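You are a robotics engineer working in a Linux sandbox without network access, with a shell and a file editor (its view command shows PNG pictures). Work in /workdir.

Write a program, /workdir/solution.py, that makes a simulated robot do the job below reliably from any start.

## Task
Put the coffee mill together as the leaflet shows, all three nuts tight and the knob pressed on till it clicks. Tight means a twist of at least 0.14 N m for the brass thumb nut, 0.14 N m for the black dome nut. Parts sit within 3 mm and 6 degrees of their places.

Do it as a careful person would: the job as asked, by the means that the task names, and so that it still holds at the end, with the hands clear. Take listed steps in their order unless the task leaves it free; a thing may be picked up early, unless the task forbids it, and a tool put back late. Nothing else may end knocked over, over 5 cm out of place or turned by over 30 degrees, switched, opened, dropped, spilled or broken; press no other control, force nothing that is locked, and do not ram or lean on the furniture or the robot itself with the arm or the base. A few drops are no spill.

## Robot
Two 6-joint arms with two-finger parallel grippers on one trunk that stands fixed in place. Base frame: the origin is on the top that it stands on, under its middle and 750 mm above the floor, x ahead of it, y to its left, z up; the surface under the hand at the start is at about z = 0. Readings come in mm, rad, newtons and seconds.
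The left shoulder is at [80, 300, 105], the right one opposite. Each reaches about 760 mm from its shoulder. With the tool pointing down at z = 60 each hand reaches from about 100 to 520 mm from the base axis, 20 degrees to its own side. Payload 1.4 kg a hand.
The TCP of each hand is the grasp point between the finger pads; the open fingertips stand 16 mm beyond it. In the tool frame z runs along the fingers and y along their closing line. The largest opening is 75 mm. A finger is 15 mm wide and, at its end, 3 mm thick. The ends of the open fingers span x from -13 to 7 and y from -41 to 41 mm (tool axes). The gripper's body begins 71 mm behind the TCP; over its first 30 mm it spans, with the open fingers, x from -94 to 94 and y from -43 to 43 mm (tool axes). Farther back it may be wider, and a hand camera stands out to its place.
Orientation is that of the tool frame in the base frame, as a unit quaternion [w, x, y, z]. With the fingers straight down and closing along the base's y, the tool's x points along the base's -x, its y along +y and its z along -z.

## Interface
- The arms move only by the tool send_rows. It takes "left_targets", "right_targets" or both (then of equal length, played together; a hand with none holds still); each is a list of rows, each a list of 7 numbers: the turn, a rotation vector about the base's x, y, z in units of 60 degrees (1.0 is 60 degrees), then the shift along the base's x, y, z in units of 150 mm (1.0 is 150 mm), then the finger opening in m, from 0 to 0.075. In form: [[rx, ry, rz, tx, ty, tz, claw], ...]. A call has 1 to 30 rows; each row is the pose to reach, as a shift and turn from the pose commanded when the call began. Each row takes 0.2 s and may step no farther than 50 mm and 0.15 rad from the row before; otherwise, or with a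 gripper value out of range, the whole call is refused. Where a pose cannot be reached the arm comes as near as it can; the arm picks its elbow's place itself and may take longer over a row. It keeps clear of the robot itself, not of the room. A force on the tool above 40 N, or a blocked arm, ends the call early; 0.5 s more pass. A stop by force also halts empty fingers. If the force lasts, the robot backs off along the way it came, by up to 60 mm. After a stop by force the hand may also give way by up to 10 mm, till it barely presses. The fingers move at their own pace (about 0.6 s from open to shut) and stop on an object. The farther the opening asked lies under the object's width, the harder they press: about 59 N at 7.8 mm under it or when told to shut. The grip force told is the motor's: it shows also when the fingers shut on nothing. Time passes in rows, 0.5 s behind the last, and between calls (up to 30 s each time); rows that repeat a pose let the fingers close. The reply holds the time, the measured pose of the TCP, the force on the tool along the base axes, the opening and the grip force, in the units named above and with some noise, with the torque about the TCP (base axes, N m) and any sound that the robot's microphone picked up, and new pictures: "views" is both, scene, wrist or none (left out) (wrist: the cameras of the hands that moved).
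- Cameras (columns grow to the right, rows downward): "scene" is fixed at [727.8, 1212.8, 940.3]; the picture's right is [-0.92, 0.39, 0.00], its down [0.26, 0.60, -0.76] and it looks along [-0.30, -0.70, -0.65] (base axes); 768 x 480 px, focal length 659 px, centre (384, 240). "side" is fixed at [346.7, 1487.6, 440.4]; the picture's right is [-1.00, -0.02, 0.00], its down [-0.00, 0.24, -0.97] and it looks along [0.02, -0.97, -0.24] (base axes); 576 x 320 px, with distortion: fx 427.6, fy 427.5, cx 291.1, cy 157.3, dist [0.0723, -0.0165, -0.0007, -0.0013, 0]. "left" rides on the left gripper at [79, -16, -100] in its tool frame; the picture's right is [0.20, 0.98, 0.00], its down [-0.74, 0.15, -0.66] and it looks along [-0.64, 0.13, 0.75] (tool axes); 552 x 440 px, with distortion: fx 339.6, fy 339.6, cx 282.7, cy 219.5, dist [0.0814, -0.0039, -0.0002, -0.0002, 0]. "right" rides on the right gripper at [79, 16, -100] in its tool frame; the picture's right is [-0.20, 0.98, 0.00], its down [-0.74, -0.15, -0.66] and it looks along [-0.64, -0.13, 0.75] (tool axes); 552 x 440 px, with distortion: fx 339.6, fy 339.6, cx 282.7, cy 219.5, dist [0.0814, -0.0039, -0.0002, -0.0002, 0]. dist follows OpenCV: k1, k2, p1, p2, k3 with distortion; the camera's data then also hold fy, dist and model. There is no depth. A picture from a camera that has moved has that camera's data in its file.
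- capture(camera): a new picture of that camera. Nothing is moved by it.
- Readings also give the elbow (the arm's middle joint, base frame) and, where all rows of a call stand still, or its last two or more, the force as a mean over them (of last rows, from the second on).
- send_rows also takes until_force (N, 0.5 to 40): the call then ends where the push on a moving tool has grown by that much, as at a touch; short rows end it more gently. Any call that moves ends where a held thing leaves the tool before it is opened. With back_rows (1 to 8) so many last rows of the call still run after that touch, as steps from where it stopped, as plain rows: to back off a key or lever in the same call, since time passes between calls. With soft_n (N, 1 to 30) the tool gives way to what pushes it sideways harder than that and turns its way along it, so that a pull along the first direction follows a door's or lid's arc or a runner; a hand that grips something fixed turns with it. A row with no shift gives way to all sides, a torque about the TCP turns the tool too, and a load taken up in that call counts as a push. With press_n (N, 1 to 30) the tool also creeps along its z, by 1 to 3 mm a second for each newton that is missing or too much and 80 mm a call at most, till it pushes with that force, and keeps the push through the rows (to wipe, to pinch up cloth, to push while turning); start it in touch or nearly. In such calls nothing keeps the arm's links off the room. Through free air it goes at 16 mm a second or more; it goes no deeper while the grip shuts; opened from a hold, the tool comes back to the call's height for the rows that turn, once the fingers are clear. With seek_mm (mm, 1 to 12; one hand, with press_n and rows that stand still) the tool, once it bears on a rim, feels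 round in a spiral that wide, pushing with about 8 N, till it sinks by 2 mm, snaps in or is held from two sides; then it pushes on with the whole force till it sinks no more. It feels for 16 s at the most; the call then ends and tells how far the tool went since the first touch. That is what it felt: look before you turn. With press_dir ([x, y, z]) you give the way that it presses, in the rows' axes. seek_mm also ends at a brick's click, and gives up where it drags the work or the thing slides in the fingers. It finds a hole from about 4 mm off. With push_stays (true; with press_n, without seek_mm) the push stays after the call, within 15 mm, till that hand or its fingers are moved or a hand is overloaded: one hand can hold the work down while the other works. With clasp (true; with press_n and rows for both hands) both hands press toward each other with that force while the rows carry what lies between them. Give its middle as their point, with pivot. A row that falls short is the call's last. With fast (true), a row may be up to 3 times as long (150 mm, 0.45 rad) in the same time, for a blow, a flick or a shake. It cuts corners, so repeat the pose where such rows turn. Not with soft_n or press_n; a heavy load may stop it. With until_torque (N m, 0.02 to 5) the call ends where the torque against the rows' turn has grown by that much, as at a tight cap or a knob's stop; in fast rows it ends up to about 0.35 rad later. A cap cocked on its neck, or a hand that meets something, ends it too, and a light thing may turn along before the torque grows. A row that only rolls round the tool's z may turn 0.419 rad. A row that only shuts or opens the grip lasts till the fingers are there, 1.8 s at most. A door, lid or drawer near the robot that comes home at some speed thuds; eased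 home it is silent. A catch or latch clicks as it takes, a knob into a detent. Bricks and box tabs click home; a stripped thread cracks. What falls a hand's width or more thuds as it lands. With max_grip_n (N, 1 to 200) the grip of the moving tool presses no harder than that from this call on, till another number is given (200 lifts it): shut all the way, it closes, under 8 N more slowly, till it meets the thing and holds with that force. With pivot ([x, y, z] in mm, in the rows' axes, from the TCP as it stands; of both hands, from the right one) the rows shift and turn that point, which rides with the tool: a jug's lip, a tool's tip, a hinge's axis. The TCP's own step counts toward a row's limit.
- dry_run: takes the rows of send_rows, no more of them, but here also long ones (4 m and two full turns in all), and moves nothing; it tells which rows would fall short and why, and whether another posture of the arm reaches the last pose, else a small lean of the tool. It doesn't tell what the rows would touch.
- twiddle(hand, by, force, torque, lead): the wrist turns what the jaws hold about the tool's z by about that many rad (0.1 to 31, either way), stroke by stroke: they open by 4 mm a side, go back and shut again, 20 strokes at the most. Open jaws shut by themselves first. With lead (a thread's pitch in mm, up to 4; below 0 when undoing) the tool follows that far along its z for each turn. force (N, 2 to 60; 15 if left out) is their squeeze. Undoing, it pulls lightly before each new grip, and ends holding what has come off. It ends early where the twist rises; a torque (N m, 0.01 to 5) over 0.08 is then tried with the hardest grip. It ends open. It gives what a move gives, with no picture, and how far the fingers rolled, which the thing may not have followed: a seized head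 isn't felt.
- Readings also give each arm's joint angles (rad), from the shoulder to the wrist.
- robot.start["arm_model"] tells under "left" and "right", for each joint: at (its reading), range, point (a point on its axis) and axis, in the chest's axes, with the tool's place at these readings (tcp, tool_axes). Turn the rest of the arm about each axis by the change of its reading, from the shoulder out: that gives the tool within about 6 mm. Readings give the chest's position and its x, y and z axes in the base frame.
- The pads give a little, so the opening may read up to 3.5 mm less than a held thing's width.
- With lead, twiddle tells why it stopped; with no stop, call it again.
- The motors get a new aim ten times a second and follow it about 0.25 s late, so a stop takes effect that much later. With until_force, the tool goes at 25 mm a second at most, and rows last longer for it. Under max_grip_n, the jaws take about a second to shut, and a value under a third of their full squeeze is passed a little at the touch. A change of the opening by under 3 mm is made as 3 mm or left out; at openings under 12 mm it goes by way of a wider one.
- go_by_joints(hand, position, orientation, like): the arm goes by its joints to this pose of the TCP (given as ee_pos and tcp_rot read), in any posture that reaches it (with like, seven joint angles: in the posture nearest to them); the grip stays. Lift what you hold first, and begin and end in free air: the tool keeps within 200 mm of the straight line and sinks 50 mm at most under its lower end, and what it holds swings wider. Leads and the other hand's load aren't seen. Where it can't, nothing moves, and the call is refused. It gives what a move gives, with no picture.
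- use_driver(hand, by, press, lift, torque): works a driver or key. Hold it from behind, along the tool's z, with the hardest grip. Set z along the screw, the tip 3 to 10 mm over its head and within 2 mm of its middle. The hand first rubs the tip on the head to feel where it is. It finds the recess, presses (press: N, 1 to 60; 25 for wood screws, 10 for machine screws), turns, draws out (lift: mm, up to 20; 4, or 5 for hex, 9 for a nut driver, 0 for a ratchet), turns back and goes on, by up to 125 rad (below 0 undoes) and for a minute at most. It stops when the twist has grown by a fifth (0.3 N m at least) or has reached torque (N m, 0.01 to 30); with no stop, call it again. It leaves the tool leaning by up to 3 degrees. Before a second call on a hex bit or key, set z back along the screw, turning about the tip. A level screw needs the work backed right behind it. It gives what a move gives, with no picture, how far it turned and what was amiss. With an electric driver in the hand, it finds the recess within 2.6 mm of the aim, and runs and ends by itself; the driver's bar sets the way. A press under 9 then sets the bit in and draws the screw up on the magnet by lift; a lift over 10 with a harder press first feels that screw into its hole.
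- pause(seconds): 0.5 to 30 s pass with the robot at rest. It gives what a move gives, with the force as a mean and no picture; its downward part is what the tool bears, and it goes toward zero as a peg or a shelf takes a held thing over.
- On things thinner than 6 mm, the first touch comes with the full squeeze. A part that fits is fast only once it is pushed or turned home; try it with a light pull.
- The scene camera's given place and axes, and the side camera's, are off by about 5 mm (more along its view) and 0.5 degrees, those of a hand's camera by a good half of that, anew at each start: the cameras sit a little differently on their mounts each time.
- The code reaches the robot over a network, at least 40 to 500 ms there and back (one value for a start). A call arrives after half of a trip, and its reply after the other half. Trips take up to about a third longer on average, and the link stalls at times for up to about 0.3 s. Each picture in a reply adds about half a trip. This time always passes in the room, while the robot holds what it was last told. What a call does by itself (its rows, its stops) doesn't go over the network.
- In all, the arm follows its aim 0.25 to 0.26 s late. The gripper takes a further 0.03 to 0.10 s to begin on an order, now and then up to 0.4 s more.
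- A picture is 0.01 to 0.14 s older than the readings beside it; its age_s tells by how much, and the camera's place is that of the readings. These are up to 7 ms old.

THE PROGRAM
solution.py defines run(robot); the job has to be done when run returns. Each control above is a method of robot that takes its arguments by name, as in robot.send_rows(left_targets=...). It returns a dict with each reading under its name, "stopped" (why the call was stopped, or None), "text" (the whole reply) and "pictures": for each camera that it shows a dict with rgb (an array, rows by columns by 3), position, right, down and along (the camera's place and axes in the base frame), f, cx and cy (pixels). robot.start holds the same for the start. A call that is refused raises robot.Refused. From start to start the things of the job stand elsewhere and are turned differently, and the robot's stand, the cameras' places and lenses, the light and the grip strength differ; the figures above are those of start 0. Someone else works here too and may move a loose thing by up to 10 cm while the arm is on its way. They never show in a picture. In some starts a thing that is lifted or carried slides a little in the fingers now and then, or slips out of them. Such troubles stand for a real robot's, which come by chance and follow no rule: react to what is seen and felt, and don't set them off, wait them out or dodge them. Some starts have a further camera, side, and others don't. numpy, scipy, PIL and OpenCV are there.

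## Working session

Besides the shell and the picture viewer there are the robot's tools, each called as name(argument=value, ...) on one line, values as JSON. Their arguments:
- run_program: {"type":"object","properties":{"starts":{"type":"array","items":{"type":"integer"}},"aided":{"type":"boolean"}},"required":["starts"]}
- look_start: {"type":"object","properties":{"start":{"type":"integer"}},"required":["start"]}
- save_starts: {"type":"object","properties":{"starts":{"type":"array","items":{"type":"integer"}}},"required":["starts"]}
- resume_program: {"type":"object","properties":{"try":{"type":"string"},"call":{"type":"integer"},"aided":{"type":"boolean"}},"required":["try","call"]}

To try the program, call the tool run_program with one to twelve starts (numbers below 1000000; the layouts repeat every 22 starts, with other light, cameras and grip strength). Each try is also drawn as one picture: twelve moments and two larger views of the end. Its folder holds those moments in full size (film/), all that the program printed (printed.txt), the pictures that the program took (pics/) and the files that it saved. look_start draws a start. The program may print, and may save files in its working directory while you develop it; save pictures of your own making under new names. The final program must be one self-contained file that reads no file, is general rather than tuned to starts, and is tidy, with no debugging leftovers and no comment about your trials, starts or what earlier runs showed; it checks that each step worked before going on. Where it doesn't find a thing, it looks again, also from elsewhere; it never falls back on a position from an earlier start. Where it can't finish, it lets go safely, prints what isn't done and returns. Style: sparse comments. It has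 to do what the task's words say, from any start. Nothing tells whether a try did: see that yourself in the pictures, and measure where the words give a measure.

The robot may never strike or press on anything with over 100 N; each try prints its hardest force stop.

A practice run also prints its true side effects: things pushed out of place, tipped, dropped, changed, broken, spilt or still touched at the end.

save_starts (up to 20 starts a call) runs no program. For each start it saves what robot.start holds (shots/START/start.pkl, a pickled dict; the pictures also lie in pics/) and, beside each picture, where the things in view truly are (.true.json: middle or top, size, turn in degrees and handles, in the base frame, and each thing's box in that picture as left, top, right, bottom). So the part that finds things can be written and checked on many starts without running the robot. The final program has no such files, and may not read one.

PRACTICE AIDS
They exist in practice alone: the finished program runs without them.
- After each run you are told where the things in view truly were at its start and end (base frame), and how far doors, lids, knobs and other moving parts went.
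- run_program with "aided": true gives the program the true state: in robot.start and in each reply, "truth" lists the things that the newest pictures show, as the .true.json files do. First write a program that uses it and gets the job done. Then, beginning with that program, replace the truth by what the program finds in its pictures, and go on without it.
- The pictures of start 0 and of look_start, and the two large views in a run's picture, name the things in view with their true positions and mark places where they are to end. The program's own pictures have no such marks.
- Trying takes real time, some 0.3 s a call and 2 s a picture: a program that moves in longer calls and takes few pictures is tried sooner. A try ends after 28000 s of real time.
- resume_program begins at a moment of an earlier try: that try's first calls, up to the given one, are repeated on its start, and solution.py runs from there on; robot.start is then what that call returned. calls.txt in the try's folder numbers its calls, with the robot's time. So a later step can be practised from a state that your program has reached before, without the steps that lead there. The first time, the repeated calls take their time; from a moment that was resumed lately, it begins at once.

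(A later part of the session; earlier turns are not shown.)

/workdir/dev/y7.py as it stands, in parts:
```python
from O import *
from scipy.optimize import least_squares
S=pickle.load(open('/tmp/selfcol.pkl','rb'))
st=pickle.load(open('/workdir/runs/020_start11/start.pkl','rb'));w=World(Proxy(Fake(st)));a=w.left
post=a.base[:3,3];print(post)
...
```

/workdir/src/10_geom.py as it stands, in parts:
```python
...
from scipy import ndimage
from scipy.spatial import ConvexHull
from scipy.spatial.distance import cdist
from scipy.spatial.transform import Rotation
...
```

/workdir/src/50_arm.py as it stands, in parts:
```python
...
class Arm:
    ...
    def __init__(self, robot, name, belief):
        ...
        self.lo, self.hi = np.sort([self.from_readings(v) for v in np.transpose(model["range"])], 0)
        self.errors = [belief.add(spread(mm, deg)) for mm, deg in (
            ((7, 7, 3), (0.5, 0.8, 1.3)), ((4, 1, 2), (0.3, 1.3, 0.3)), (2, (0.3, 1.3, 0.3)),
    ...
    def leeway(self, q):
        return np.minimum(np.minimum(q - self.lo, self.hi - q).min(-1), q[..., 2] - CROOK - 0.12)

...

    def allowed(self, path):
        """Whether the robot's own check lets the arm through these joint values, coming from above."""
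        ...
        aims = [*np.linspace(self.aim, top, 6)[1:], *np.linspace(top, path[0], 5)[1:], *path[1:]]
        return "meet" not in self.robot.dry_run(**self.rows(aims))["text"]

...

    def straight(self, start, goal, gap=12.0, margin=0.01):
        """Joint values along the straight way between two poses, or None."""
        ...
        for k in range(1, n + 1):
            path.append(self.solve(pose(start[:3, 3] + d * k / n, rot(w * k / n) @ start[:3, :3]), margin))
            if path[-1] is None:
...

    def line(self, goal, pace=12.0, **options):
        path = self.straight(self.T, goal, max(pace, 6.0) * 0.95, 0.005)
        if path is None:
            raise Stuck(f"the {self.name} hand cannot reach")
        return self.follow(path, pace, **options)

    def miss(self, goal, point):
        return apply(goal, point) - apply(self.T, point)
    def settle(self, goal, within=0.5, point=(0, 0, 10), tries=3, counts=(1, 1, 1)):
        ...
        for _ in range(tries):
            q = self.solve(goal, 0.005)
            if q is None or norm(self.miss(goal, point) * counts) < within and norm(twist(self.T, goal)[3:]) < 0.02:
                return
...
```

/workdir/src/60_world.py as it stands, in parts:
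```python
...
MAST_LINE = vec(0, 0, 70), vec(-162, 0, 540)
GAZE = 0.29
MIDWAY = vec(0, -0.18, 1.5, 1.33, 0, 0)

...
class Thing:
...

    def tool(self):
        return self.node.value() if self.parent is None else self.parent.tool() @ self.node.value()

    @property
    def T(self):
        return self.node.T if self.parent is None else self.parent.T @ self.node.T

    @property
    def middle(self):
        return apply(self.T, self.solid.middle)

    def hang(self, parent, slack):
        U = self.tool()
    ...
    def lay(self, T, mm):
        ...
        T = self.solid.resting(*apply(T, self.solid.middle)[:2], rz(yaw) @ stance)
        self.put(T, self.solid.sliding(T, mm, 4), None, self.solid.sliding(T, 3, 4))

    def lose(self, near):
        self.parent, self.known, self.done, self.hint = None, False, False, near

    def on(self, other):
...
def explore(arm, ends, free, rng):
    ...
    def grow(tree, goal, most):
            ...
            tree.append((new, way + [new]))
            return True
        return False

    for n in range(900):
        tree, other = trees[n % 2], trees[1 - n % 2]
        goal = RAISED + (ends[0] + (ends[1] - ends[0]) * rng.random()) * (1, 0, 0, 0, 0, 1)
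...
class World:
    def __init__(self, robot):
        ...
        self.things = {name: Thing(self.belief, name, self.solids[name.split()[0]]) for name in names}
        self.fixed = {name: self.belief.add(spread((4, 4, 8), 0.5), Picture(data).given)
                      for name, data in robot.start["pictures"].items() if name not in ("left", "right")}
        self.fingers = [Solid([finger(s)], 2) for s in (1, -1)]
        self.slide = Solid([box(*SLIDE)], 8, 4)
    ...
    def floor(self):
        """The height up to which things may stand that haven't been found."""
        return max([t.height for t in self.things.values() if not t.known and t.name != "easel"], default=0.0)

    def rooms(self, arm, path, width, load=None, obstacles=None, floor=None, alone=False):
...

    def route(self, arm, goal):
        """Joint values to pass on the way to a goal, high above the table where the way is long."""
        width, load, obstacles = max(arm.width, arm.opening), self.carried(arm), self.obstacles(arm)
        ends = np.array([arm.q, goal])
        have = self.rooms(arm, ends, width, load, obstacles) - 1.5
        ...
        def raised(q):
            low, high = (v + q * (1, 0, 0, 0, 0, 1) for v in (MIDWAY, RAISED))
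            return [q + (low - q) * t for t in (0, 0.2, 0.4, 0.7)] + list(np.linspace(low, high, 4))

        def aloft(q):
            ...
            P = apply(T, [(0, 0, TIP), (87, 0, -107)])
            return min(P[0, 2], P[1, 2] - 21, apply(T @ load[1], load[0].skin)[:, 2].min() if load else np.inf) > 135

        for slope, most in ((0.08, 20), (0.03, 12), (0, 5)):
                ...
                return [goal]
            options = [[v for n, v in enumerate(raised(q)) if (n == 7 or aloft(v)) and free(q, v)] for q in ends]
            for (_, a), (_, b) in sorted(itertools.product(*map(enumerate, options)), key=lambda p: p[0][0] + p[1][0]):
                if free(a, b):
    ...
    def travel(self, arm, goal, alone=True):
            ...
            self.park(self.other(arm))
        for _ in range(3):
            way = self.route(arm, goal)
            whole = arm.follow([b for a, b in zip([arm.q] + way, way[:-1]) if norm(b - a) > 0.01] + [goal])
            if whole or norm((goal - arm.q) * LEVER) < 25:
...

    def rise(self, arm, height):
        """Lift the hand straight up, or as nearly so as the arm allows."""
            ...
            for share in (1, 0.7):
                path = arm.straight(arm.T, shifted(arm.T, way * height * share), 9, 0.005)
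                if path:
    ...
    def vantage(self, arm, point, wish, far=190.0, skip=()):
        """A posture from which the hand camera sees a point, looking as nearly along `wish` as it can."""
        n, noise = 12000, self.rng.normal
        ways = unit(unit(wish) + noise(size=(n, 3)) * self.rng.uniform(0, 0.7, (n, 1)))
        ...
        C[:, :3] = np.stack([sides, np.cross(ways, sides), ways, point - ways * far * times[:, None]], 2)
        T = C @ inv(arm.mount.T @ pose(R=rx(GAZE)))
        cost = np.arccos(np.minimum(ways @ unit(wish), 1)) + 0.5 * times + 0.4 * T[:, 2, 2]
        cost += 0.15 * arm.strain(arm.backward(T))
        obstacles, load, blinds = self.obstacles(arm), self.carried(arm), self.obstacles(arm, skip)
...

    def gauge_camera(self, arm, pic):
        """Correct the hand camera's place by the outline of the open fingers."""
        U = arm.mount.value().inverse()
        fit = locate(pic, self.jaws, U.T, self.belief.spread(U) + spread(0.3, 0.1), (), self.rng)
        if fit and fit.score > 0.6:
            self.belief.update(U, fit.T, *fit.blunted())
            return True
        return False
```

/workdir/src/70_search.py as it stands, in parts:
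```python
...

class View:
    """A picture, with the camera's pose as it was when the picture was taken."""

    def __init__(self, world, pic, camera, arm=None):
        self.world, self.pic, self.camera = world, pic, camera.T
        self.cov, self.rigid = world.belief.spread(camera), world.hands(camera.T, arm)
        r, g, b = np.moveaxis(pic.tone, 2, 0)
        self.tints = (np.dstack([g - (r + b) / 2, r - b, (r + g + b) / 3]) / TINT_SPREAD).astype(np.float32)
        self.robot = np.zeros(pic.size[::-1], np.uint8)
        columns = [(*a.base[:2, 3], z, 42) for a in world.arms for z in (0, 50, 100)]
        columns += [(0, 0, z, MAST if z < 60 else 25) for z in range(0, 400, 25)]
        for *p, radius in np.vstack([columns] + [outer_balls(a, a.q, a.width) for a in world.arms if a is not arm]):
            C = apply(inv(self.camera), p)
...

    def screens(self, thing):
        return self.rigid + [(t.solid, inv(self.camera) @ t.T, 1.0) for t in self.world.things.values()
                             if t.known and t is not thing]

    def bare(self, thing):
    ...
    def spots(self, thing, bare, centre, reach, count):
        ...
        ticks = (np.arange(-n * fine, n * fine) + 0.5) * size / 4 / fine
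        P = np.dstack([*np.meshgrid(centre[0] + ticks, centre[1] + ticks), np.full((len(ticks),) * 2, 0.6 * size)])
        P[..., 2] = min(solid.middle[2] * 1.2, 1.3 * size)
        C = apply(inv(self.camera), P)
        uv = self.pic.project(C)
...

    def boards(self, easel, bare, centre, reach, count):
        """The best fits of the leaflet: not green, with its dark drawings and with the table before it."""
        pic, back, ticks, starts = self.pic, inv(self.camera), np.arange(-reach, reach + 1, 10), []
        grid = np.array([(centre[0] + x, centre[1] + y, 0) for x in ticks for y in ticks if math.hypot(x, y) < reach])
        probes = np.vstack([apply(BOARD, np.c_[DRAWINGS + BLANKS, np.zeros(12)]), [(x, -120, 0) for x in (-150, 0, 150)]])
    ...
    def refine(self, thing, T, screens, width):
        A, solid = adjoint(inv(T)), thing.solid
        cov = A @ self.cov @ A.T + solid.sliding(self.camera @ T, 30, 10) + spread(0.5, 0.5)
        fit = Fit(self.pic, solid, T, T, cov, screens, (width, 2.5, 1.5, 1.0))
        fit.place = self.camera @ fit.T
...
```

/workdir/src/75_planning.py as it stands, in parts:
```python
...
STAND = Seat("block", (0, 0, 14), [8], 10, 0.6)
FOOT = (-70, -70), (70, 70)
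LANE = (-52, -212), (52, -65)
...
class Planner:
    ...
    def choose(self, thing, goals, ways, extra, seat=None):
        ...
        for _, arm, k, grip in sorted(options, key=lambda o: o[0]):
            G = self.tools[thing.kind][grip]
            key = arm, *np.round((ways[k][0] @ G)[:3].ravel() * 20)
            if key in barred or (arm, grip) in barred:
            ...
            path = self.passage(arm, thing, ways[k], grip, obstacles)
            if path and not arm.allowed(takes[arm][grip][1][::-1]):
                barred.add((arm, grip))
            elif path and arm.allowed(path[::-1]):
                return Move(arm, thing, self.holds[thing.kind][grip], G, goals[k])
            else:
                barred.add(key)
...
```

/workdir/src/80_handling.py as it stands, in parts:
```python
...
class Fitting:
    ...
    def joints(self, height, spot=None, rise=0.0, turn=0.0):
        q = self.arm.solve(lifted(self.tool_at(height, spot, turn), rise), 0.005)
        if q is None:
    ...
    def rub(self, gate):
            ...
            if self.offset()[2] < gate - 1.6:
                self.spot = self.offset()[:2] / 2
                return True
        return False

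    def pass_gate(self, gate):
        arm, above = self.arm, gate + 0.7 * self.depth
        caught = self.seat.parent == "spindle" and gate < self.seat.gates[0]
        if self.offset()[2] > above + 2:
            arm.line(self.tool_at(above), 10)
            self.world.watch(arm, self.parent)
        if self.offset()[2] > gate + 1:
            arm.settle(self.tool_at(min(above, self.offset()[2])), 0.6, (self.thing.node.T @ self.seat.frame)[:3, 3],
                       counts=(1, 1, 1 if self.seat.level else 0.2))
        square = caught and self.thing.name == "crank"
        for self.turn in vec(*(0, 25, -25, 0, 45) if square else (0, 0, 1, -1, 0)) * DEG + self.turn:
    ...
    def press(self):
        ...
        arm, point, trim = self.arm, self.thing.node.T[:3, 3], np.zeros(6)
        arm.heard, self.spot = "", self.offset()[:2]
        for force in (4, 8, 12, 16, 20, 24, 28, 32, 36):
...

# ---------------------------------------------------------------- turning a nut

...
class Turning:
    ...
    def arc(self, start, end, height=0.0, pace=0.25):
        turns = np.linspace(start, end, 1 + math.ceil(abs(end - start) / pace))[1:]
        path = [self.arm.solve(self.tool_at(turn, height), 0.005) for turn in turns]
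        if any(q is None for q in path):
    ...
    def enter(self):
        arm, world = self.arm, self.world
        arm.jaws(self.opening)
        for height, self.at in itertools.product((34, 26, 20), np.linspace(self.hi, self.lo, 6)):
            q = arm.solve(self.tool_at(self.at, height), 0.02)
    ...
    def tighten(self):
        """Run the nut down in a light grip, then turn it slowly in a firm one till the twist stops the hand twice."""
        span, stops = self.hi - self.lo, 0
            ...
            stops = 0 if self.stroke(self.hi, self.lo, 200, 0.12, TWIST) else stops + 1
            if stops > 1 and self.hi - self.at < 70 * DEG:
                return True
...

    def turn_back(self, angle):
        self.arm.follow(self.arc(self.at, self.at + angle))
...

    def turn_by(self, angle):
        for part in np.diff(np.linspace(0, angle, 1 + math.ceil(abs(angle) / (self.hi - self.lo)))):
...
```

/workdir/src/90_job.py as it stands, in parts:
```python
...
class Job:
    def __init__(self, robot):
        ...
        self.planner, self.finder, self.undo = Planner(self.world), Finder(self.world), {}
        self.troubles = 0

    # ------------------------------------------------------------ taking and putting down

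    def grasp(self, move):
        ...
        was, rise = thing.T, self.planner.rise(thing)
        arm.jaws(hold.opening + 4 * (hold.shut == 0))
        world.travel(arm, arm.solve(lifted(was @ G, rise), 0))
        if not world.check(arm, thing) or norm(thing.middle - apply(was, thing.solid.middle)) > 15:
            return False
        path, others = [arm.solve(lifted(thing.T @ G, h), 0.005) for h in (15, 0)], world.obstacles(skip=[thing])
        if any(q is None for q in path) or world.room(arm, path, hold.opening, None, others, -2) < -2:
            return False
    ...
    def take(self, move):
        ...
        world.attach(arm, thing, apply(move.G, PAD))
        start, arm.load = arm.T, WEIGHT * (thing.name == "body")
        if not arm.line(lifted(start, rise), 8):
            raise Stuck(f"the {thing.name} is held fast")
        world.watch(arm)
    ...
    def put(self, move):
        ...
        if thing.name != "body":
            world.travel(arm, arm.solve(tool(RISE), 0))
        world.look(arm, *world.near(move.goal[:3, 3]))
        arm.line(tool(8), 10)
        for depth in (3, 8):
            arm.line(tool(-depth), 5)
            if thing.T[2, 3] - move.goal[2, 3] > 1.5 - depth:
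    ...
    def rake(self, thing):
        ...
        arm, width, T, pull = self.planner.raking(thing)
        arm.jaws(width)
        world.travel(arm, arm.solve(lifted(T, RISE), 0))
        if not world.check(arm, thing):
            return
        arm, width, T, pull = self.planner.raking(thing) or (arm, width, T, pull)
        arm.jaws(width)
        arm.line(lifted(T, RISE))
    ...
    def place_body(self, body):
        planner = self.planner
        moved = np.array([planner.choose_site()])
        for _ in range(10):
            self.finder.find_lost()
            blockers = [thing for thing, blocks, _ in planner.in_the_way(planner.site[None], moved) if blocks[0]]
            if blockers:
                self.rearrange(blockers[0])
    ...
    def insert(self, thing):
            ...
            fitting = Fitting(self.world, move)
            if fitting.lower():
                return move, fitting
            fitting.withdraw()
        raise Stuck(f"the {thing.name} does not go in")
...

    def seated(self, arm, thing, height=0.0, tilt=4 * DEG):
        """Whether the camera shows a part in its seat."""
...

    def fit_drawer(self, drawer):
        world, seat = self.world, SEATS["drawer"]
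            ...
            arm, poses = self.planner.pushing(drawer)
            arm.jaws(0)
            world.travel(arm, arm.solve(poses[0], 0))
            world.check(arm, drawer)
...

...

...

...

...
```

```bash
cd /workdir/dev; cat > e6.py <<'E'
from p1 import *
w=world(0)
for t in w.things.values(): t.known=False
a=w.left
for q in (vec(0,-.8,2.1,1.38,-.34,1.9),vec(0,-.6,1.92,1.38,-.71,1.9),vec(0,.15,1.64,1.21,-1,1.85)):
    C=a.place(q)@a.mount.T;d=C[:3,:3]@rx(GAZE)[:,2];h=C[:3,3]-d*C[2,3]/d[2];print('room',w.room(a,[q],75),'eye',C[:3,3]-(60,300,0),'d',d,'hit r',norm(h-(60,300,0)),a.place(q)[:3,3]-(60,300,0))
for r in (90,110,130,150,170):
  for wish in (-UP,vec(0,1,-2),vec(0,-1,-2),vec(-1,0,-2)):
    p=a.base[:3,3]*(1,1,0)+r*vec(1,0,0)+10*UP
    q=w.vantage(a,p,wish,200)
    if q is None: print(r,wish,None);continue
    e=apply(a.place(q),a.mount.T[:3,3]);print(r,wish,q,'dist %.0f elev %.0f'%(norm(e-p),math.asin((e-p)[2]/norm(e-p))/DEG))
E
OMP_NUM_THREADS=1 python e6.py
```

```text
room 17.58058898757281 eye [ 143.72 -126.31  347.21] d [ 0.25  0.03 -0.97] hit r 259.68365718113137 [159.93 -94.71 224.47]
room 31.165344961840958 eye [ 164.88 -127.08  417.77] d [ 0.2  -0.33 -0.92] hit r 376.23247657771105 [ 180.12 -139.98  291.56]
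room 48.42609108298129 eye [ 362.02 -116.98  363.67] d [-0.08 -0.57 -0.82] hit r 494.6233443525039 [ 341.73 -162.79  246.12]
90 [-0. -0. -1.] None
90 [ 0.  1. -2.] None
90 [ 0. -1. -2.] None
90 [-1.  0. -2.] None
110 [-0. -0. -1.] None
110 [ 0.  1. -2.] None
110 [ 0. -1. -2.] None
110 [-1.  0. -2.] None
130 [-0. -0. -1.] None
130 [ 0.  1. -2.] None
130 [ 0. -1. -2.] None
130 [-1.  0. -2.] None
150 [-0. -0. -1.] None
150 [ 0.  1. -2.] None
150 [ 0. -1. -2.] None
150 [-1.  0. -2.] None
170 [-0. -0. -1.] [ 0.75 -0.45  2.16  1.49 -0.34  1.29] dist 263 elev 85
170 [ 0.  1. -2.] [-0.03 -0.56  2.1   1.46  0.06  1.67] dist 271 elev 64
170 [ 0. -1. -2.] [ 0.27 -0.33  2.01  1.48 -0.14  0.52] dist 265 elev 71
170 [-1.  0. -2.] [ 0.39 -0.82  2.21  1.47 -0.18  1.59] dist 282 elev 73
```

```bash
cd /workdir && cat > /tmp/e.py <<'E'
import sys;sys.path.insert(0,'/workdir/dev')
from ed import *
W='src/60_world.py'
sub(W,'GAZE = 0.29\n','GAZES = [rx(0.29) @ ry(aside) for aside in (0, 0.22, -0.22, 0.42, -0.42)]\n')
sub(W,'''        T = C @ inv(arm.mount.T @ pose(R=rx(GAZE)))
        cost = np.arccos(np.minimum(ways @ unit(wish), 1)) + 0.5 * times + 0.4 * T[:, 2, 2]
''','''        gaze = np.arange(n) % len(GAZES)
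        T = C @ np.array([inv(arm.mount.T @ pose(R=R)) for R in GAZES])[gaze]
        cost = np.arccos(np.minimum(ways @ unit(wish), 1)) + 0.5 * times + 0.4 * T[:, 2, 2] + 0.2 * ((gaze + 1) // 2)
''')
sub(W,'n, noise = 12000,','n, noise = 30000,')
E
python /tmp/e.py; cd dev; sed -i 's/rx(GAZE)/GAZES[0]/' e6.py; OMP_NUM_THREADS=1 python e6.py | tail -20 | awk 'NR%4==1'; OMP_NUM_THREADS=1 python e5.py | tail -9
```

```text
90 [-0. -0. -1.] [ 1.04 -0.45  2.11  1.47 -0.43  0.81] dist 281 elev 79
110 [-0. -0. -1.] [ 0.87 -0.33  2.08  1.47 -0.57  0.4 ] dist 272 elev 89
130 [-0. -0. -1.] [ 0.87 -0.51  2.14  1.48 -0.41  0.78] dist 273 elev 85
150 [-0. -0. -1.] [-0.69 -0.22  2.04  1.47  0.4  -0.93] dist 265 elev 87
170 [-0. -0. -1.] [-0.87 -0.42  2.19  1.38  0.47 -1.27] dist 265 elev 89
110 [ 0.47 -0.68  2.14  1.46 -0.14  0.8 ] dist 270 elev 66 0.03
150 [ 1.01 -0.39  2.09  1.44 -0.45  0.54] dist 269 elev 81 0.03
200 [ 0.57 -0.29  1.96  1.44 -0.18  0.4 ] dist 272 elev 68 0.05
300 [-0.15  0.07  1.72  1.4   0.38 -0.76] dist 276 elev 71 0.04
400 [-0.09  0.32  1.44  1.34  0.45 -1.09] dist 280 elev 72 0.03
500 [ 0.65  0.38  1.42  1.03 -0.53  1.38] dist 289 elev 72 0.03
600 [ 0.04  0.71  0.95  1.11  0.48 -1.9 ] dist 283 elev 72 0.03
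700 [ 0.47  0.82  0.76  0.93 -0.34  1.95] dist 314 elev 67 0.03
780 [ 0.48  0.7   1.04  0.56 -0.4   1.79] dist 371 elev 51 0.03
```

```bash
cd /workdir/dev; cat > d5.py <<'E'
from d2 import *
R=[]
for k in map(int,sys.argv[1:]):
    w=truth_world(k);S=survey(k);lab=pickle.load(open('/workdir/view/lab%d.pkl'%k,'rb'));true={n:t.T for n,t in w.things.items() if t.known};seen=set()
    for i,n,T,s,C in sorted(lab,key=lambda r:norm(r[2][:3,3])):
        if i==13 or n in seen or n=='spindle': continue
        seen.add(n);a,cam=goto(w,S[i]);p=Picture(S[i][3]);t=w[n]
        for o in w.things.values(): o.known=False
        U=cam();v=View(w,p,U,a);m=apply(U.T@T,t.solid.middle);m0=m+np.r_[w.rng.normal(size=2)*12,0];out=[]
        for o in w.things.values():
            if o.name in('easel','spindle','nut 2' if n!='nut 2' else 'nut 1') or not .45<o.solid.radius/t.solid.radius<2.2: continue
            for f in v.sightings(o,m0,70,o.solid.attitudes(1),2):
                c=apply(inv(U.T)@f.place,o.solid.middle);rays=[unit(apply(r[2],w[r[1]].solid.middle)) for r in lab if r[0]==i and r[1].split()[0]==o.kind]
                hit=any(norm(unit(c)-r)*norm(c)<10 for r in rays)
                out.append((o.kind,hit,f.worth,f.score))
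        best=max([x[2] for x in out if x[1] and x[0]==t.kind] or [-1]);bad=max([(x[2],x[0]) for x in out if not x[1]] or [(-1,'')])
        R.append((k,t.kind,best,bad[0],bad[1],norm(T[:3,3]),i))
pickle.dump(R,open('/tmp/d5_%s.pkl'%sys.argv[1],'wb'))
E
time (OMP_NUM_THREADS=1 python d5.py 110 111 112 113 114 115 & OMP_NUM_THREADS=1 python d5.py 116 117 118 119 120 121; wait); python - <<'E'
import pickle
R=pickle.load(open('/tmp/d5_110.pkl','rb'))+pickle.load(open('/tmp/d5_116.pkl','rb'))
for kind in dict.fromkeys(r[1] for r in R):
    r=[x for x in R if x[1]==kind];print('%-7s'%kind,'true',*['%d'%(100*v) for v in sorted(x[2] for x in r)][:12],'| false',*['%s%d'%(x[4][:2],100*x[3]) for x in sorted(r,key=lambda x:-x[3])[:4]])
print([(x[0],x[1],x[6],round(x[5])) for x in R if x[2]<.45])
E
```

```text
lid     true 43 52 63 66 68 75 78 79 80 83 86 | false ho21 bl13 bl13 bl8
ring    true 60 63 65 67 67 68 69 70 70 71 72 83 | false wh57 wh51 wh50 wh48
block   true 55 72 74 74 78 78 84 86 89 90 92 93 | false cr31 ri29 ri28 cr27
drawer  true 53 61 66 67 71 72 79 82 | false cr62 cr43 bl40 cr33
crank   true 55 70 70 71 71 72 72 76 76 82 | false bl17 ri12 ri12 bo9
body    true 49 54 61 62 62 69 70 70 71 73 | false cr12 dr10 dr8 dr6
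wheel   true 60 61 63 67 70 70 76 77 78 87 89 | false nu67 wh36 ri34 ri29
hopper  true 48 55 56 57 59 60 61 61 66 69 70 | false li30 li22 li21 li18
knob    true 54 63 64 65 66 68 71 72 73 74 77 79 | false do43 do34 wh33 do30
dome    true 51 56 64 65 66 66 70 79 79 82 83 87 | false wh51 nu46 nu45 ri41
nut     true 24 42 54 57 64 69 69 72 73 76 76 78 | false do63 do58 do44 do40
[(111, 'lid', 10, 398), (112, 'nut', 5, 745), (120, 'nut', 6, 453)]
real	1m48.826s
user	3m25.473s
sys	0m2.858s
```

```bash
cd /workdir/dev; python - <<'E'
import pickle
R=pickle.load(open('/tmp/d5_110.pkl','rb'))+pickle.load(open('/tmp/d5_116.pkl','rb'))
for x in R:
    if x[2]-x[3]<.2: print(x[0],x[1],'%.2f'%x[2],x[4],'%.2f'%x[3],round(x[5]),x[6])
E
```

```text
111 drawer 0.80 crank 0.63 356 3
115 nut 0.74 dome 0.59 476 6
117 dome 0.67 wheel 0.51 365 1
117 ring 0.67 wheel 0.51 379 1
120 ring 0.64 wheel 0.57 414 8
121 ring 0.65 wheel 0.48 385 8
```

```bash
cd /workdir && cat > src/78_finder.py <<'E'
# ---------------------------------------------------------------- looking for what is lost

SURE = 0.45
ON_BLOCK = spread((0.4, 0.4, 0.1), (0.5, 0.5, 3))
ASIDE = (1.1, -0.5), (-0.4, 0.8), (2.1, -1.6)


class Finder:
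    """Finds things in pictures of the whole table and makes sure of each from close by."""

    def __init__(self, world):
        self.world, self.tried, eye = world, [], world.scene.T
        self.centre = eye[:3, 3] - eye[:3, 2] * eye[2, 3] / eye[2, 2]

    def lost(self):
        return [t for t in self.world.things.values() if not t.known]

    def find_lost(self):
        world, self.tried = self.world, []
        for thing in self.lost():
            if thing.hint is not None and not thing.known and not self.on_mill(thing):
                self.inspect(thing, thing.hint, 150)
        for n, view in enumerate(self.overviews() if self.lost() else ()):
            self.follow_up(view, n)
            if not self.lost():
                world.mark_table()
                return
        if self.lost():
            raise Stuck("not found: " + ", ".join(t.name for t in self.lost()))

    def overviews(self):
        """The scene camera's pictures with the arms swung aside, then the hands' of one patch after another."""
        world = self.world
        for swings in ASIDE:
            for arm, swing in zip(world.arms, swings):
                world.travel(arm, RAISED + (swing, 0, 0, 0, 0, 0), False)
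            yield View(world, Picture(world.robot.capture(camera="scene")["pictures"]["scene"]))
        world.mark_table()
        patches = np.array([(x, y, 0) for x in np.arange(-3, 4) * 190 for y in np.arange(-3, 4) * 190]) + self.centre
        patches = patches[world.beyond_table(patches) < 170] if world["easel"].known else []
        near = next((t.hint for t in self.lost() if t.hint is not None), self.centre)
        for patch in sorted(patches, key=lambda p: norm(p - near)):
            arm = self.approach(patch, -UP, 340, world.things.values())
            if arm:
                yield View(world, world.snap(arm), arm)

    def follow_up(self, view, n):
        world = self.world
        if not world["easel"].known:
            fits = view.boards(world["easel"], self.centre, 560, 8)
            if not fits or fits[0].worth < 0.6 - 0.2 * min(n, 2):
                return
            self.note(world["easel"], fits[0], view.source())
        for thing in self.lost():
            if thing.known or thing.name == "spindle" and not world["block"].known:
                continue
            centre = world["body"].middle if world["body"].known else self.centre
            fits = view.sightings(thing, centre, 450 if thing.name == "body" else 680, self.attitudes(thing), 6)
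            for fit in fits:
                fit.spot = apply(fit.place, thing.solid.middle)
                fit.worth -= max(norm(fit.spot - centre) - 450, 0) / 1000
            for fit in sorted(fits, key=lambda f: -f.worth)[:3]:
                if fit.worth > 0.12 and not thing.known and self.vacant(thing, fit.spot):
                    self.inspect(thing, fit.spot, 70)
            if thing.known and not view.arm:
                world.measure(view.pic, view.source, thing)

    def attitudes(self, thing):
        return thing.solid.attitudes(None if thing.hint is not None else 1)

    def vacant(self, thing, spot):
        return all(t.solid.distance(apply(inv(t.T), [spot]))[0] > 6 for t in self.world.things.values()
                   if t.known and not t.on(thing))

    def approach(self, point, wish, far, skip=()):
        """Bring a hand's camera before a point. Gives the arm, or None."""
        world = self.world
        for arm in sorted(world.arms, key=lambda a: norm(point - a.base[:3, 3]) - 250 * (a is world.left)):
            if norm(point - arm.base[:3, 3]) < 950:
                world.park(world.other(arm))
                q = world.vantage(arm, point, wish, far, skip)
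                if q is not None:
                    world.travel(arm, q)
                    return arm
        return None

    def inspect(self, thing, spot, reach):
        """Look at a place from close by and note the lost things that fit there better than any like them."""
        world = self.world
        if any(kind == thing.kind and norm(spot - other) < 30 for kind, other in self.tried):
            return
        self.tried.append((thing.kind, spot))
        arm = self.approach(spot, rz(world.rng.uniform(0, 2 * PI)) @ (0.4, 0, -1), 150 + reach / 2 + thing.solid.radius,
                            [t for t in world.things.values() if t.on(thing)])
        if not arm:
            return
        pic = world.snap(arm)
        for other in world.near(spot) + [world["easel"]]:
            world.measure(pic, arm.camera, other, arm)
        view, kinds = View(world, pic, arm), {}
        for other in sorted(world.things.values(), key=lambda t: (t is not thing, t.known)):
            searched = other.hint is not None or other.name not in ("spindle", "easel")
            if other is thing or searched and not other.done and 0.45 < other.solid.radius / thing.solid.radius < 2.2:
                kinds.setdefault(other.kind, other)
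        fits = [(fit, t) for t in kinds.values() for fit in view.sightings(t, spot, reach, self.attitudes(t), 3)]
        taken = []
        for fit, other in sorted(fits, key=lambda f: -f[0].worth - 0.002 * f[1].solid.radius):
            middle = apply(fit.place, other.solid.middle)
            if fit.worth > SURE and all(norm(middle - p) > r for p, r in taken):
                taken.append((middle, other.solid.radius))
                if not other.known and self.vacant(other, middle):
                    self.note(other, fit, arm.camera())
                    self.complete(other, pic, arm)

    def note(self, thing, fit, camera):
        if thing.name == "body" and thing.hint is not None and fit.place[:3, 0] @ thing.T[:3, 0] < 0:
            thing.lay(fit.place @ flat(0, 0, PI), 10)
        else:
            thing.lay(fit.place, 40)
            self.world.belief.update(camera.inverse() @ thing.tool(), fit.T, *fit.blunted())

    def complete(self, thing, pic, arm):
        """Settle what an outline leaves open: whether the spindle stands in its block, which wall is the front."""
        world, spindle = self.world, self.world["spindle"]
        if thing.name == "block" and not spindle.known:
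            spindle.put(pose(STAND.place), ON_BLOCK, thing, ON_BLOCK)
            if not world.measure(pic, arm.camera, spindle, arm, need=0.45):
                spindle.lose(thing.middle)
        thing.faced = thing.faced or thing.name != "body"

    def face(self, body):
        """Turn the body round in the belief if the wall with the dark opening proves to be the other one."""
        world, votes = self.world, []
        strips = np.array([[(s * x, 0, z) for s in (1, -1) for x in xs for z in (32, 38, 44)]
                           for xs in ((50, 53, 56), (38, 40.5, 43))], float)
        for side in (-1, 1, -1, 1):
            out = body.T[:3, 1] * side
            arm = len(votes) < 2 and self.approach(apply(body.T, (0, 75 * side, 35)), -out - 0.9 * UP, 230)
            if arm:
                pic = world.snap(arm)
                fit = world.sight(pic, arm, body)
                P = strips + (0, 65 * side, 0)
                if fit and unit(inv(fit.T)[:3, 3] - P[0, 0])[1] * side > 0.3:
                    C = apply(fit.T, P)
                    seen = pic.within(pic.project(C))
                    for solid, T, grow in world.screens(arm.camera().T, arm, body):
                        seen &= ~solid.hides(apply(inv(T), C.reshape(-1, 3)), inv(T)[:3, 3], grow).reshape(seen.shape)
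                    if seen.sum(1).min() > 6:
                        light = pic.sample(pic.tone, pic.project(C)).mean(2)
                        votes.append(side * (light[0, seen[0]].mean() - light[1, seen[1]].mean() - 0.12))
        if not votes:
            raise Stuck("the body's front cannot be made out")
        if sum(votes) > 0:
            world.belief.assign(body.node, body.node.value() @ flat(0, 0, PI))
        body.faced = True

    def on_mill(self, thing):
        """Look for a part in its seat and on the way into it."""
        world, seat = self.world, SEATS.get(thing.name)
        parent = seat and world[seat.parent]
        if not parent or not parent.done or not parent.known:
            return False
        spot = apply(parent.T @ pose(seat.place), thing.solid.middle * (thing.name != "crank"))
        if norm((thing.hint - spot)[:2]) > 40 + thing.solid.radius:
            return False
        out = parent.T[:3, 1] if seat.level else rz(world.rng.uniform(0, 2 * PI))[:, 0]
        arm = self.approach(spot, 0.6 * out - UP, 200, [t for t in world.things.values() if t.on(world["body"])])
        if not arm:
            return False
        pic, found = world.snap(arm), []
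        world.sight(pic, arm, world["body"])
        U, loose = arm.camera().inverse() @ parent.tool(), adjoint(seat.frame)
        loose, screens = loose @ spread((1.5, 1.5, 6), (3, 3, 6)) @ loose.T, world.screens(arm.camera().T, arm, thing)
        for height, turn in itertools.product(np.arange(0, seat.gates[0], 11), TURNS if thing.name == "crank" else [0]):
            V = U @ (pose(seat.place) @ seat.frame @ flat(0, 0, turn, height) @ inv(seat.frame))
            fit = locate(pic, thing.solid, V.T, world.belief.spread(V) + loose, screens, world.rng)
            if fit and fit.part > 0.3 and fit.score > (SEEN + 0.1) * thing.solid.crisp:
                found.append((fit.score - 0.004 * fit.surprise, inv(U.T) @ fit.T))
        if found:
            T = max(found, key=lambda f: f[0])[1]
            thing.put(T, spread(1.0, 2.0), parent, LOOSE.get(thing.name, spread(1.0, 2.0)))
        return bool(found)


E
cat > /tmp/e.py <<'E'
import sys;sys.path.insert(0,'/workdir/dev')
from ed import *
F='src/78_finder.py'
between(F,'    def complete(self','    def face(self','''    def mount_spindle(self, pic, arm):
        spindle, block = self.world["spindle"], self.world["block"]
        spindle.put(pose(STAND.place), ON_BLOCK, block, ON_BLOCK)
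        if not self.world.measure(pic, arm.camera, spindle, arm, need=0.45):
            spindle.lose(block.middle)

''')
sub(F,'''                    self.complete(other, pic, arm)
''','''                    if other.name == "block" and not world["spindle"].known:
                        self.mount_spindle(pic, arm)
''')
sub(F,'''        body.faced = True
''','')
sub(F,'''    def find_lost(self):
''','''    def survey(self):
        self.find_lost()
        self.face(self.world["body"])

    def find_lost(self):
''')
S='src/70_search.py'
between(S,'class View:','        r, g, b =','''class View:
    """A picture of a hand's camera or the scene camera, with where the robot was when it was taken."""

    def __init__(self, world, pic, arm=None):
        self.world, self.pic, self.arm = world, pic, arm
        self.source = functools.partial(copy.copy, arm.camera()) if arm else world.scene.value
        self.rigid = world.hands(self.camera, arm)
''')
sub(S,'''    def screens(self, thing):
        return self.rigid + [(t.solid, inv(self.camera) @ t.T, 1.0) for t in self.world.things.values()
                             if t.known and t is not thing]
''','''    @property
    def camera(self):
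        return self.source().T

    def screens(self, thing):
        return self.rigid + [(t.solid, inv(self.camera) @ t.T, 1.0) for t in self.world.things.values()
                             if t.known and not t.on(thing)]
''')
sub(S,'''        self.world, self.pic, self.arm = world, pic, arm
        self.source = functools.partial(copy.copy, arm.camera()) if arm else world.scene.value
''','''        self.world, self.pic, self.arm, then = world, pic, arm, arm and arm.camera()
        self.source = (lambda: then) if arm else world.scene.value
''')
sub(S,'''        columns += [(0, 0, z, MAST if z < 60 else 25) for z in range(0, 400, 25)]
''','''        columns += [(0, 0, 25, 45)] + [(*p, 25) for p in np.linspace(*MAST_LINE, 20)]
''')
sub(S,'''        cov = A @ self.cov @ A.T + solid.sliding(self.camera @ T, 30, 10) + spread(0.5, 0.5)
''','''        cov = A @ self.world.belief.spread(self.source()) @ A.T + solid.sliding(self.camera @ T, 30, 10)
        cov += spread(0.5, 0.5)
''')
sub(S,'''    def boards(self, easel, bare, centre, reach, count):''','''    def boards(self, easel, centre, reach, count):''')
sub(S,'''        grid = np.array([(centre[0] + x''','''        bare = self.bare(easel)
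        grid = np.array([(centre[0] + x''')
sub(S,'''        P = np.dstack([*np.meshgrid(centre[0] + ticks, centre[1] + ticks), np.full((len(ticks),) * 2, 0.6 * size)])
        P[..., 2] = min(solid.middle[2] * 1.2, 1.3 * size)
''','''        level = np.full((len(ticks),) * 2, min(solid.middle[2] * 1.2, 1.3 * size))
        P = np.dstack([*np.meshgrid(centre[0] + ticks, centre[1] + ticks), level])
''')
W='src/60_world.py'
between(W,'        self.fixed = {name','        self.fingers =','''        self.scene = self.belief.add(spread((4, 4, 8), 0.5), Picture(robot.start["pictures"]["scene"]).given)
''')
sub(W,'''        self.put(T, self.solid.sliding(T, mm, 4), None, self.solid.sliding(T, 3, 4))
''','''        self.put(T, self.solid.sliding(T, mm, 4), None, self.solid.sliding(T, 3, 4))
        self.done = False
''')
sub(W,'''        self.parent, self.known, self.done, self.hint = None, False, False, near
''','''        if self.parent and self.parent.name == "block":
            self.parent.lose(self.parent.middle)
        self.hang(None, ON_TABLE)
        self.known, self.hint = False, near
''')
sub(W,'''    def hang(self, parent, slack):''','''    @property
    def top(self):
        return apply(self.T, self.solid.hull)[:, 2].max()

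    def hang(self, parent, slack):''')
sub(W,'''        return max([t.height for t in self.things.values() if not t.known and t.name != "easel"], default=0.0)
''','''        lost = [t for t in self.things.values() if not t.known and t.name != "easel"]
        riders = [t.top for t in self.things.values() if t.known and any(t.on(other) for other in lost)]
        return max([t.height for t in lost] + riders, default=0.0)
''')
between(W,'    def route(self','        ends = np.array','''    def route(self, arm, goal, roam=False):
        """Joint values to pass on the way to a goal; where the way is long, above all that is loose."""
        width, load, obstacles = max(arm.width, arm.opening), self.carried(arm), self.obstacles(arm)
        tops = [t.top for t in self.things.values() if t.known and not (t.done or t is arm.held or t.name == "easel")]
        height = np.clip(max(tops, default=0) + 16, 60, 135) if load else 135
''')
sub(W,'for t in (0, 0.2, 0.4, 0.7)]','for t in (0, 0.1, 0.2, 0.3, 0.45, 0.7)]')
sub(W,'''            return min(P[0, 2], P[1, 2] - 21, apply(T @ load[1], load[0].skin)[:, 2].min() if load else np.inf) > 135
''','''            lowest = apply(T @ load[1], load[0].skin)[:, 2].min() if load else np.inf
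            return min(P[0, 2], P[1, 2] - 21, lowest) > height
''')
sub(W,'''            options = [[v for n, v in enumerate(raised(q)) if (n == 7 or aloft(v)) and free(q, v)] for q in ends]
''','''            options = [[v for v in raised(q) if not roam and aloft(v) and free(q, v)] for q in ends]
''')
sub(W,'''        for _ in range(3):
            way = self.route(arm, goal)
''','''        for attempt in range(4):
            way = self.route(arm, goal, attempt > 1)
''')
sub(W,'''    def rise(self, arm, height):''','''    def open(self, arm, opening):
        """Set the empty fingers, once they are clear of everything."""
        for attempt in range(3):
            if min(self.room(arm, [arm.q], width) for width in np.linspace(arm.width, opening, 4)) > 5:
                break
            if attempt < 2:
                self.rise(arm, 25)
            else:
                self.park(arm)
        arm.jaws(opening)

    def rise(self, arm, height):''')
sub(W,'path = arm.straight(arm.T, shifted(arm.T, way * height * share), 9, 0.005)','path = arm.straight(arm.T, shifted(arm.T, way * height * share), 9, 2)')
sub(W,'''    def gauge_camera(self, arm, pic):
        """Correct the hand camera's place by the outline of the open fingers."""
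        U = arm.mount.value().inverse()
''','''    def wake(self, arm):
        """Correct the hand camera's place by the outline of the open fingers, and lift the hand."""
        U, pic = arm.mount.value().inverse(), Picture(self.robot.start["pictures"][arm.name])
''')
sub(W,'''            return True
        return False


''' if 0 else '''            self.belief.update(U, fit.T, *fit.blunted())
            return True
        return False
''','''            self.belief.update(U, fit.T, *fit.blunted())
        arm.anchor(arm.q)
        arm.follow([arm.q + (0, -0.15, -0.09, 0, 0, 0), RAISED + arm.q * (1, 0, 0, 0, 0, 0)])
''')
A='src/50_arm.py'
sub(A,'''        self.errors = [belief''','''        self.lo[2] = CROOK + 0.12
        self.errors = [belief''')
sub(A,'return np.minimum(np.minimum(q - self.lo, self.hi - q).min(-1), q[..., 2] - CROOK - 0.12)','return np.minimum(q - self.lo, self.hi - q).min(-1)')
sub(A,'''    def tool(self):
        moved''','''    def nearest(self, T, within=6.0):
        """The joint values that bring the tool to T, or else within so many mm of it; or None."""
        q, limits = self.solve(T, 0.005), (self.lo + 0.006, self.hi - 0.006)
        if q is not None:
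            return q
        best = least_squares(lambda v: twist(self.place(v), T) * (1, 1, 1, 80, 80, 80),
                             np.clip(self.backward(T), *limits), bounds=limits, max_nfev=15)
        return best.x if norm(best.fun) < within else None

    def tool(self):
        moved''')
sub(A,'''    def allowed(self, path):''','''    def allowed(self, path, opening):''')
sub(A,'''        return "meet" not in self.robot.dry_run(**self.rows(aims))["text"]''','''        return "meet" not in self.robot.dry_run(**self.rows(aims, [min(opening + 8, OPEN)] * len(aims)))["text"]''')
sub(A,'def straight(self, start, goal, gap=12.0, margin=0.01):','def straight(self, start, goal, gap, within):')
sub(A,'path.append(self.solve(pose(start[:3, 3] + d * k / n, rot(w * k / n) @ start[:3, :3]), margin))','path.append(self.nearest(pose(start[:3, 3] + d * k / n, rot(w * k / n) @ start[:3, :3]), within))')
sub(A,'''    def line(self, goal, pace=12.0, **options):
        path = self.straight(self.T, goal, max(pace, 6.0) * 0.95, 0.005)
''','''    def line(self, goal, pace=12.0, within=6.0):
        path = self.straight(self.T, goal, max(pace, 6.0) * 0.95, within)
''')
sub(A,'return self.follow(path, pace, **options)\n\n    def miss','return self.follow(path, pace)\n\n    def miss')
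sub(A,'q = self.solve(goal, 0.005)\n            if q is None or','q = self.nearest(goal, 3)\n            if q is None or')
sub('src/10_geom.py','from scipy.spatial import ConvexHull\n','from scipy.optimize import least_squares\nfrom scipy.spatial import ConvexHull\n')
P='src/75_planning.py'
sub(P,'''            if path and not arm.allowed(takes[arm][grip][1][::-1]):
                barred.add((arm, grip))
            elif path and arm.allowed(path[::-1]):
                return Move(arm, thing, self.holds[thing.kind][grip], G, goals[k])
''','''            if path and not arm.allowed(takes[arm][grip][1][::-1], hold.opening):
                barred.add((arm, grip))
            elif path and arm.allowed(path[::-1], hold.opening):
                return Move(arm, thing, hold, G, goals[k])
''')
sub(P,'''            G = self.tools[thing.kind][grip]
            key =''','''            G, hold = self.tools[thing.kind][grip], self.holds[thing.kind][grip]
            key =''')
sub(P,'FOOT = (-70','LOOSE = {"spindle": spread(0.3, (0.3, 0.3, 12)), "crank": about((19, 0, 0), spread(0.8, (2, 4, 5)))}\nFOOT = (-70')
H='src/80_handling.py'
sub(H,'q = self.arm.solve(lifted(self.tool_at(height, spot, turn), rise), 0.005)','q = self.arm.nearest(lifted(self.tool_at(height, spot, turn), rise), 10 if height > self.seat.clear else 5)')
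between(H,'        arm.heard, self.spot = "", self','# ---------------------------------------------------------------- turning','''        self.spot = self.offset()[:2]
        for force in range(4, 37, 4):
            if self.snapped():
                break
            q = self.joints(self.offset()[2])
            trim += 0.6 * (q - arm.q)
            arm.play([q + trim + arm.yielded(q, -force * UP, point)], 10)
        arm.play([arm.q], 12)

    def snapped(self):
        return "snap" in self.arm.heard or "click" in self.arm.heard


''')
sub(H,'path = [self.arm.solve(self.tool_at(turn, height), 0.005) for turn in turns]','path = [self.arm.nearest(self.tool_at(turn, height), 3) for turn in turns]')
sub(H,'''        arm.jaws(self.opening)
        for height, self.at''','''        world.open(arm, self.opening)
        for height, self.at''')
sub(H,'till the twist stops the hand twice."""','till the twist keeps stopping it."""')
sub(H,'if stops > 1 and','if stops > 2 and')
between(H,'    def turn_back','    def turn_by','')
J='src/90_job.py'
sub(J,'''        self.troubles = 0

''','''        self.troubles, self.surveyed, self.pointings = 0, False, 0

''')
sub(J,'''        arm.jaws(hold.opening + 4 * (hold.shut == 0))
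        world.travel(arm, arm.solve(lifted(was @ G, rise), 0))
''','''        world.open(arm, hold.opening + 4 * (hold.shut == 0))
        world.travel(arm, arm.nearest(lifted(was @ G, rise), 10))
''')
sub(J,'''        path, others = [arm.solve(lifted(thing.T @ G, h), 0.005) for h in (15, 0)], world.obstacles(skip=[thing])
''','''        path, others = [arm.nearest(lifted(thing.T @ G, h), 2) for h in (15, 0)], world.obstacles(skip=[thing])
''')
sub(J,'''        start, arm.load = arm.T, WEIGHT * (thing.name == "body")
        if not arm.line(lifted(start, rise), 8):
''','''        start, arm.load, arm.heard = arm.T, WEIGHT * (thing.name == "body"), ""
        if not arm.line(lifted(start, rise), 8, 15):
''')
sub(J,'world.travel(arm, arm.solve(tool(RISE), 0))','world.travel(arm, arm.nearest(tool(RISE), 15))')
sub(J,'arm.line(tool(8), 10)','arm.line(tool(8), 10, 15)')
sub(J,'arm.line(tool(-depth), 5)','arm.line(tool(-depth), 5, 10)')
sub(J,'''        arm.jaws(width)
        world.travel(arm, arm.solve(lifted(T, RISE), 0))
''','''        world.open(arm, width)
        world.travel(arm, arm.nearest(lifted(T, RISE), 10))
''')
sub(J,'''        arm.jaws(width)
        arm.line(lifted(T, RISE))
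        arm.load = -1.5
        arm.line(T, 8)
        arm.line(shifted(T, pull), 7)
''','''        arm.jaws(width)
        arm.line(lifted(T, RISE), within=12)
        arm.load = -1.5
        arm.line(T, 8, 12)
        arm.line(shifted(T, pull), 7, 12)
''')
sub(J,'''        planner = self.planner
        moved = np.array([planner.choose_site()])
''','''        planner = self.planner
        if any(t.parent is body for t in self.world.things.values()):
            planner.site, body.done = body.T, True
            return
        moved = np.array([planner.choose_site()])
''')
sub(J,'''            if fitting.lower():
                return move, fitting
''','''            if fitting.lower() or thing.name == "knob" and fitting.snapped():
                return move, fitting
''')
between(J,'    def seated(self','    def fit_drawer','''    def seated(self, arm, thing):
        """Whether the camera shows a part in its seat; a crank that isn't screwed down yet droops."""
        if not self.world.check(arm, thing):
            return False
        seat, T, droops = SEATS[thing.name], thing.node.T, thing.name == "crank"
        miss = seat.frame[:3, :3].T @ (T[:3, 3] - seat.place)
        return abs(miss[2] - 3.3 * droops) < 2.4 and norm(miss[:2]) < 2.8 and tilt_of(T) < (16 if droops else 4) * DEG

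    def fit(self, thing):
        if thing.parent is self.world[SEATS[thing.name].parent]:
            arm = self.finder.approach(thing.middle, unit(thing.middle * (1, 1, 0)) - 1.5 * UP, 170, [thing])
            thing.done = bool(arm) and self.seated(arm, thing)
        if not thing.done:
            move, fitting = self.insert(thing)
            self.release(move, fitting, 0.0)
            thing.done = self.seated(move.arm, thing)

''')
sub(J,'''            arm.jaws(0)
            world.travel(arm, arm.solve(poses[0], 0))
            world.check(arm, drawer)
''','''            world.open(arm, 0)
            world.travel(arm, arm.nearest(poses[0]))
            if not world.check(arm, drawer):
                return
''')
between(J,'''        if dome:
            helper.jaws(0)''','    def crank_error','''        if dome:
            world.open(helper, 0)
            world.travel(helper, helper.nearest(post[0]), False)
            world.watch(helper, world["hopper"])
            helper.line(post[1])
        nut.fast = turning.tighten()
        nut.put(pose(seat.place), spread((0.4, 0.4, 0.3), 0.5), nut.parent, spread((1, 1, 4), 2))
        if dome:
            self.free_crank(turning, helper, post)
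        turning.leave()
        nut.done = self.seated(arm, nut) and nut.fast

    def free_crank(self, turning, helper, post):
        """Take the barring fingers away and turn the crank by its nut to where the leaflet has it."""
        world, crank, dome = self.world, self.world["crank"], turning.thing
        turning.arm.jaws(turning.opening)
        if dome.fast:
            crank.put(flat(0, 0, yaw_of(crank.node.T), SEATS["crank"].place[2]), spread(0.4, 1), crank.parent,
                      spread(0.6, (1, 1, 5)))
        world.spin(bearing(post[1][:3, 3] - dome.middle) + 11 * DEG)
        helper.line(post[0], 8)
        found = world.check(helper, crank)
        world.park(helper)
        for _ in range(3):
            turn = self.crank_error()
            if not (found and dome.fast) or abs(turn) < 4 * DEG:
                break
            turning.turn_by(turn)
            world.spin(yaw_of(crank.T) + turn)
            world.look(turning.arm, crank)

    def fit_knob(self, knob):
        if knob.parent is None:
            move, fitting = self.insert(knob)
        else:
            move = self.grip([knob.T])
            move.goal, move.arm.heard = flat(*SEATS["knob"].place[:2], yaw_of(knob.node.T), SEATS["knob"].place[2]), ""
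            self.world.attach(move.arm, knob, apply(move.G, PAD))
            fitting = Fitting(self.world, move)
        try:
            fitting.press()
        finally:
            knob.fast |= fitting.snapped()
            if knob.parent is move.arm and abs(move.arm.width - move.arm.held_width) < 5:
                self.release(move, fitting, 0.0 if knob.fast else fitting.offset()[2])
        knob.done = self.seated(move.arm, knob) and knob.fast

    def grip(self, way):
        """Shut the fingers on the knob where it is, in a grip that can follow these poses."""
        ways = np.array([[way[-1], lifted(way[-1], 28)]])
        move = self.planner.choose(self.world["knob"], way[-1:], ways, np.zeros(1), SEATS["knob"])
        if not move or not self.grasp(move):
            raise Stuck("the knob could not be gripped")
        return move

''')
sub(J,'''        move = self.planner.choose(knob, way[-1:], np.array([[way[-1], lifted(way[-1], 28)]]), np.zeros(1))
        if not move or not self.grasp(move):
            raise Stuck("the crank could not be turned")
''','''        move = self.grip(way)
''')
sub(J,'''        elif abs(self.crank_error()) > 3 * DEG:
            self.point_crank()
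''','''        elif abs(self.crank_error()) > (1.5 + self.pointings / 2) * DEG and self.pointings < 8:
            self.pointings += 1
            self.point_crank()
''')
sub(J,'''        if self.planner.table is None:
            self.finder.survey()
            self.planner.mark_table()
        for _ in range(len(SEATS) + 8):
            if not self.advance():
                return
            self.troubles''','''        if any(arm.held for arm in self.world.arms):
            self.recover()
        if not self.surveyed:
            self.finder.survey()
            self.surveyed = True
        while self.advance():
            self.troubles''')
sub(J,'''    def run(self):
        for _ in range(16):
''','''    def run(self):
        for arm in self.world.arms:
            self.attempt(lambda: self.world.wake(arm))
        for _ in range(20):
''')
sub(J,'self.troubles > 3','self.troubles > 4')
sub(J,'if not self.world[name].done]','if not (self.world[name].done and self.world[name].known)]')
between(J,'LOOSE = {','def run(robot)','')
E
python /tmp/e.py && python dev/build.py && python -c "import solution" && python -m pyflakes solution.py 2>&1 | head; grep -n "arm.solve\|helper.solve" src/80_handling.py src/90_job.py
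```

```text
python3.13: No module named pyflakes
src/80_handling.py:159:            q = arm.solve(self.tool_at(self.at, height), 0.02)
```

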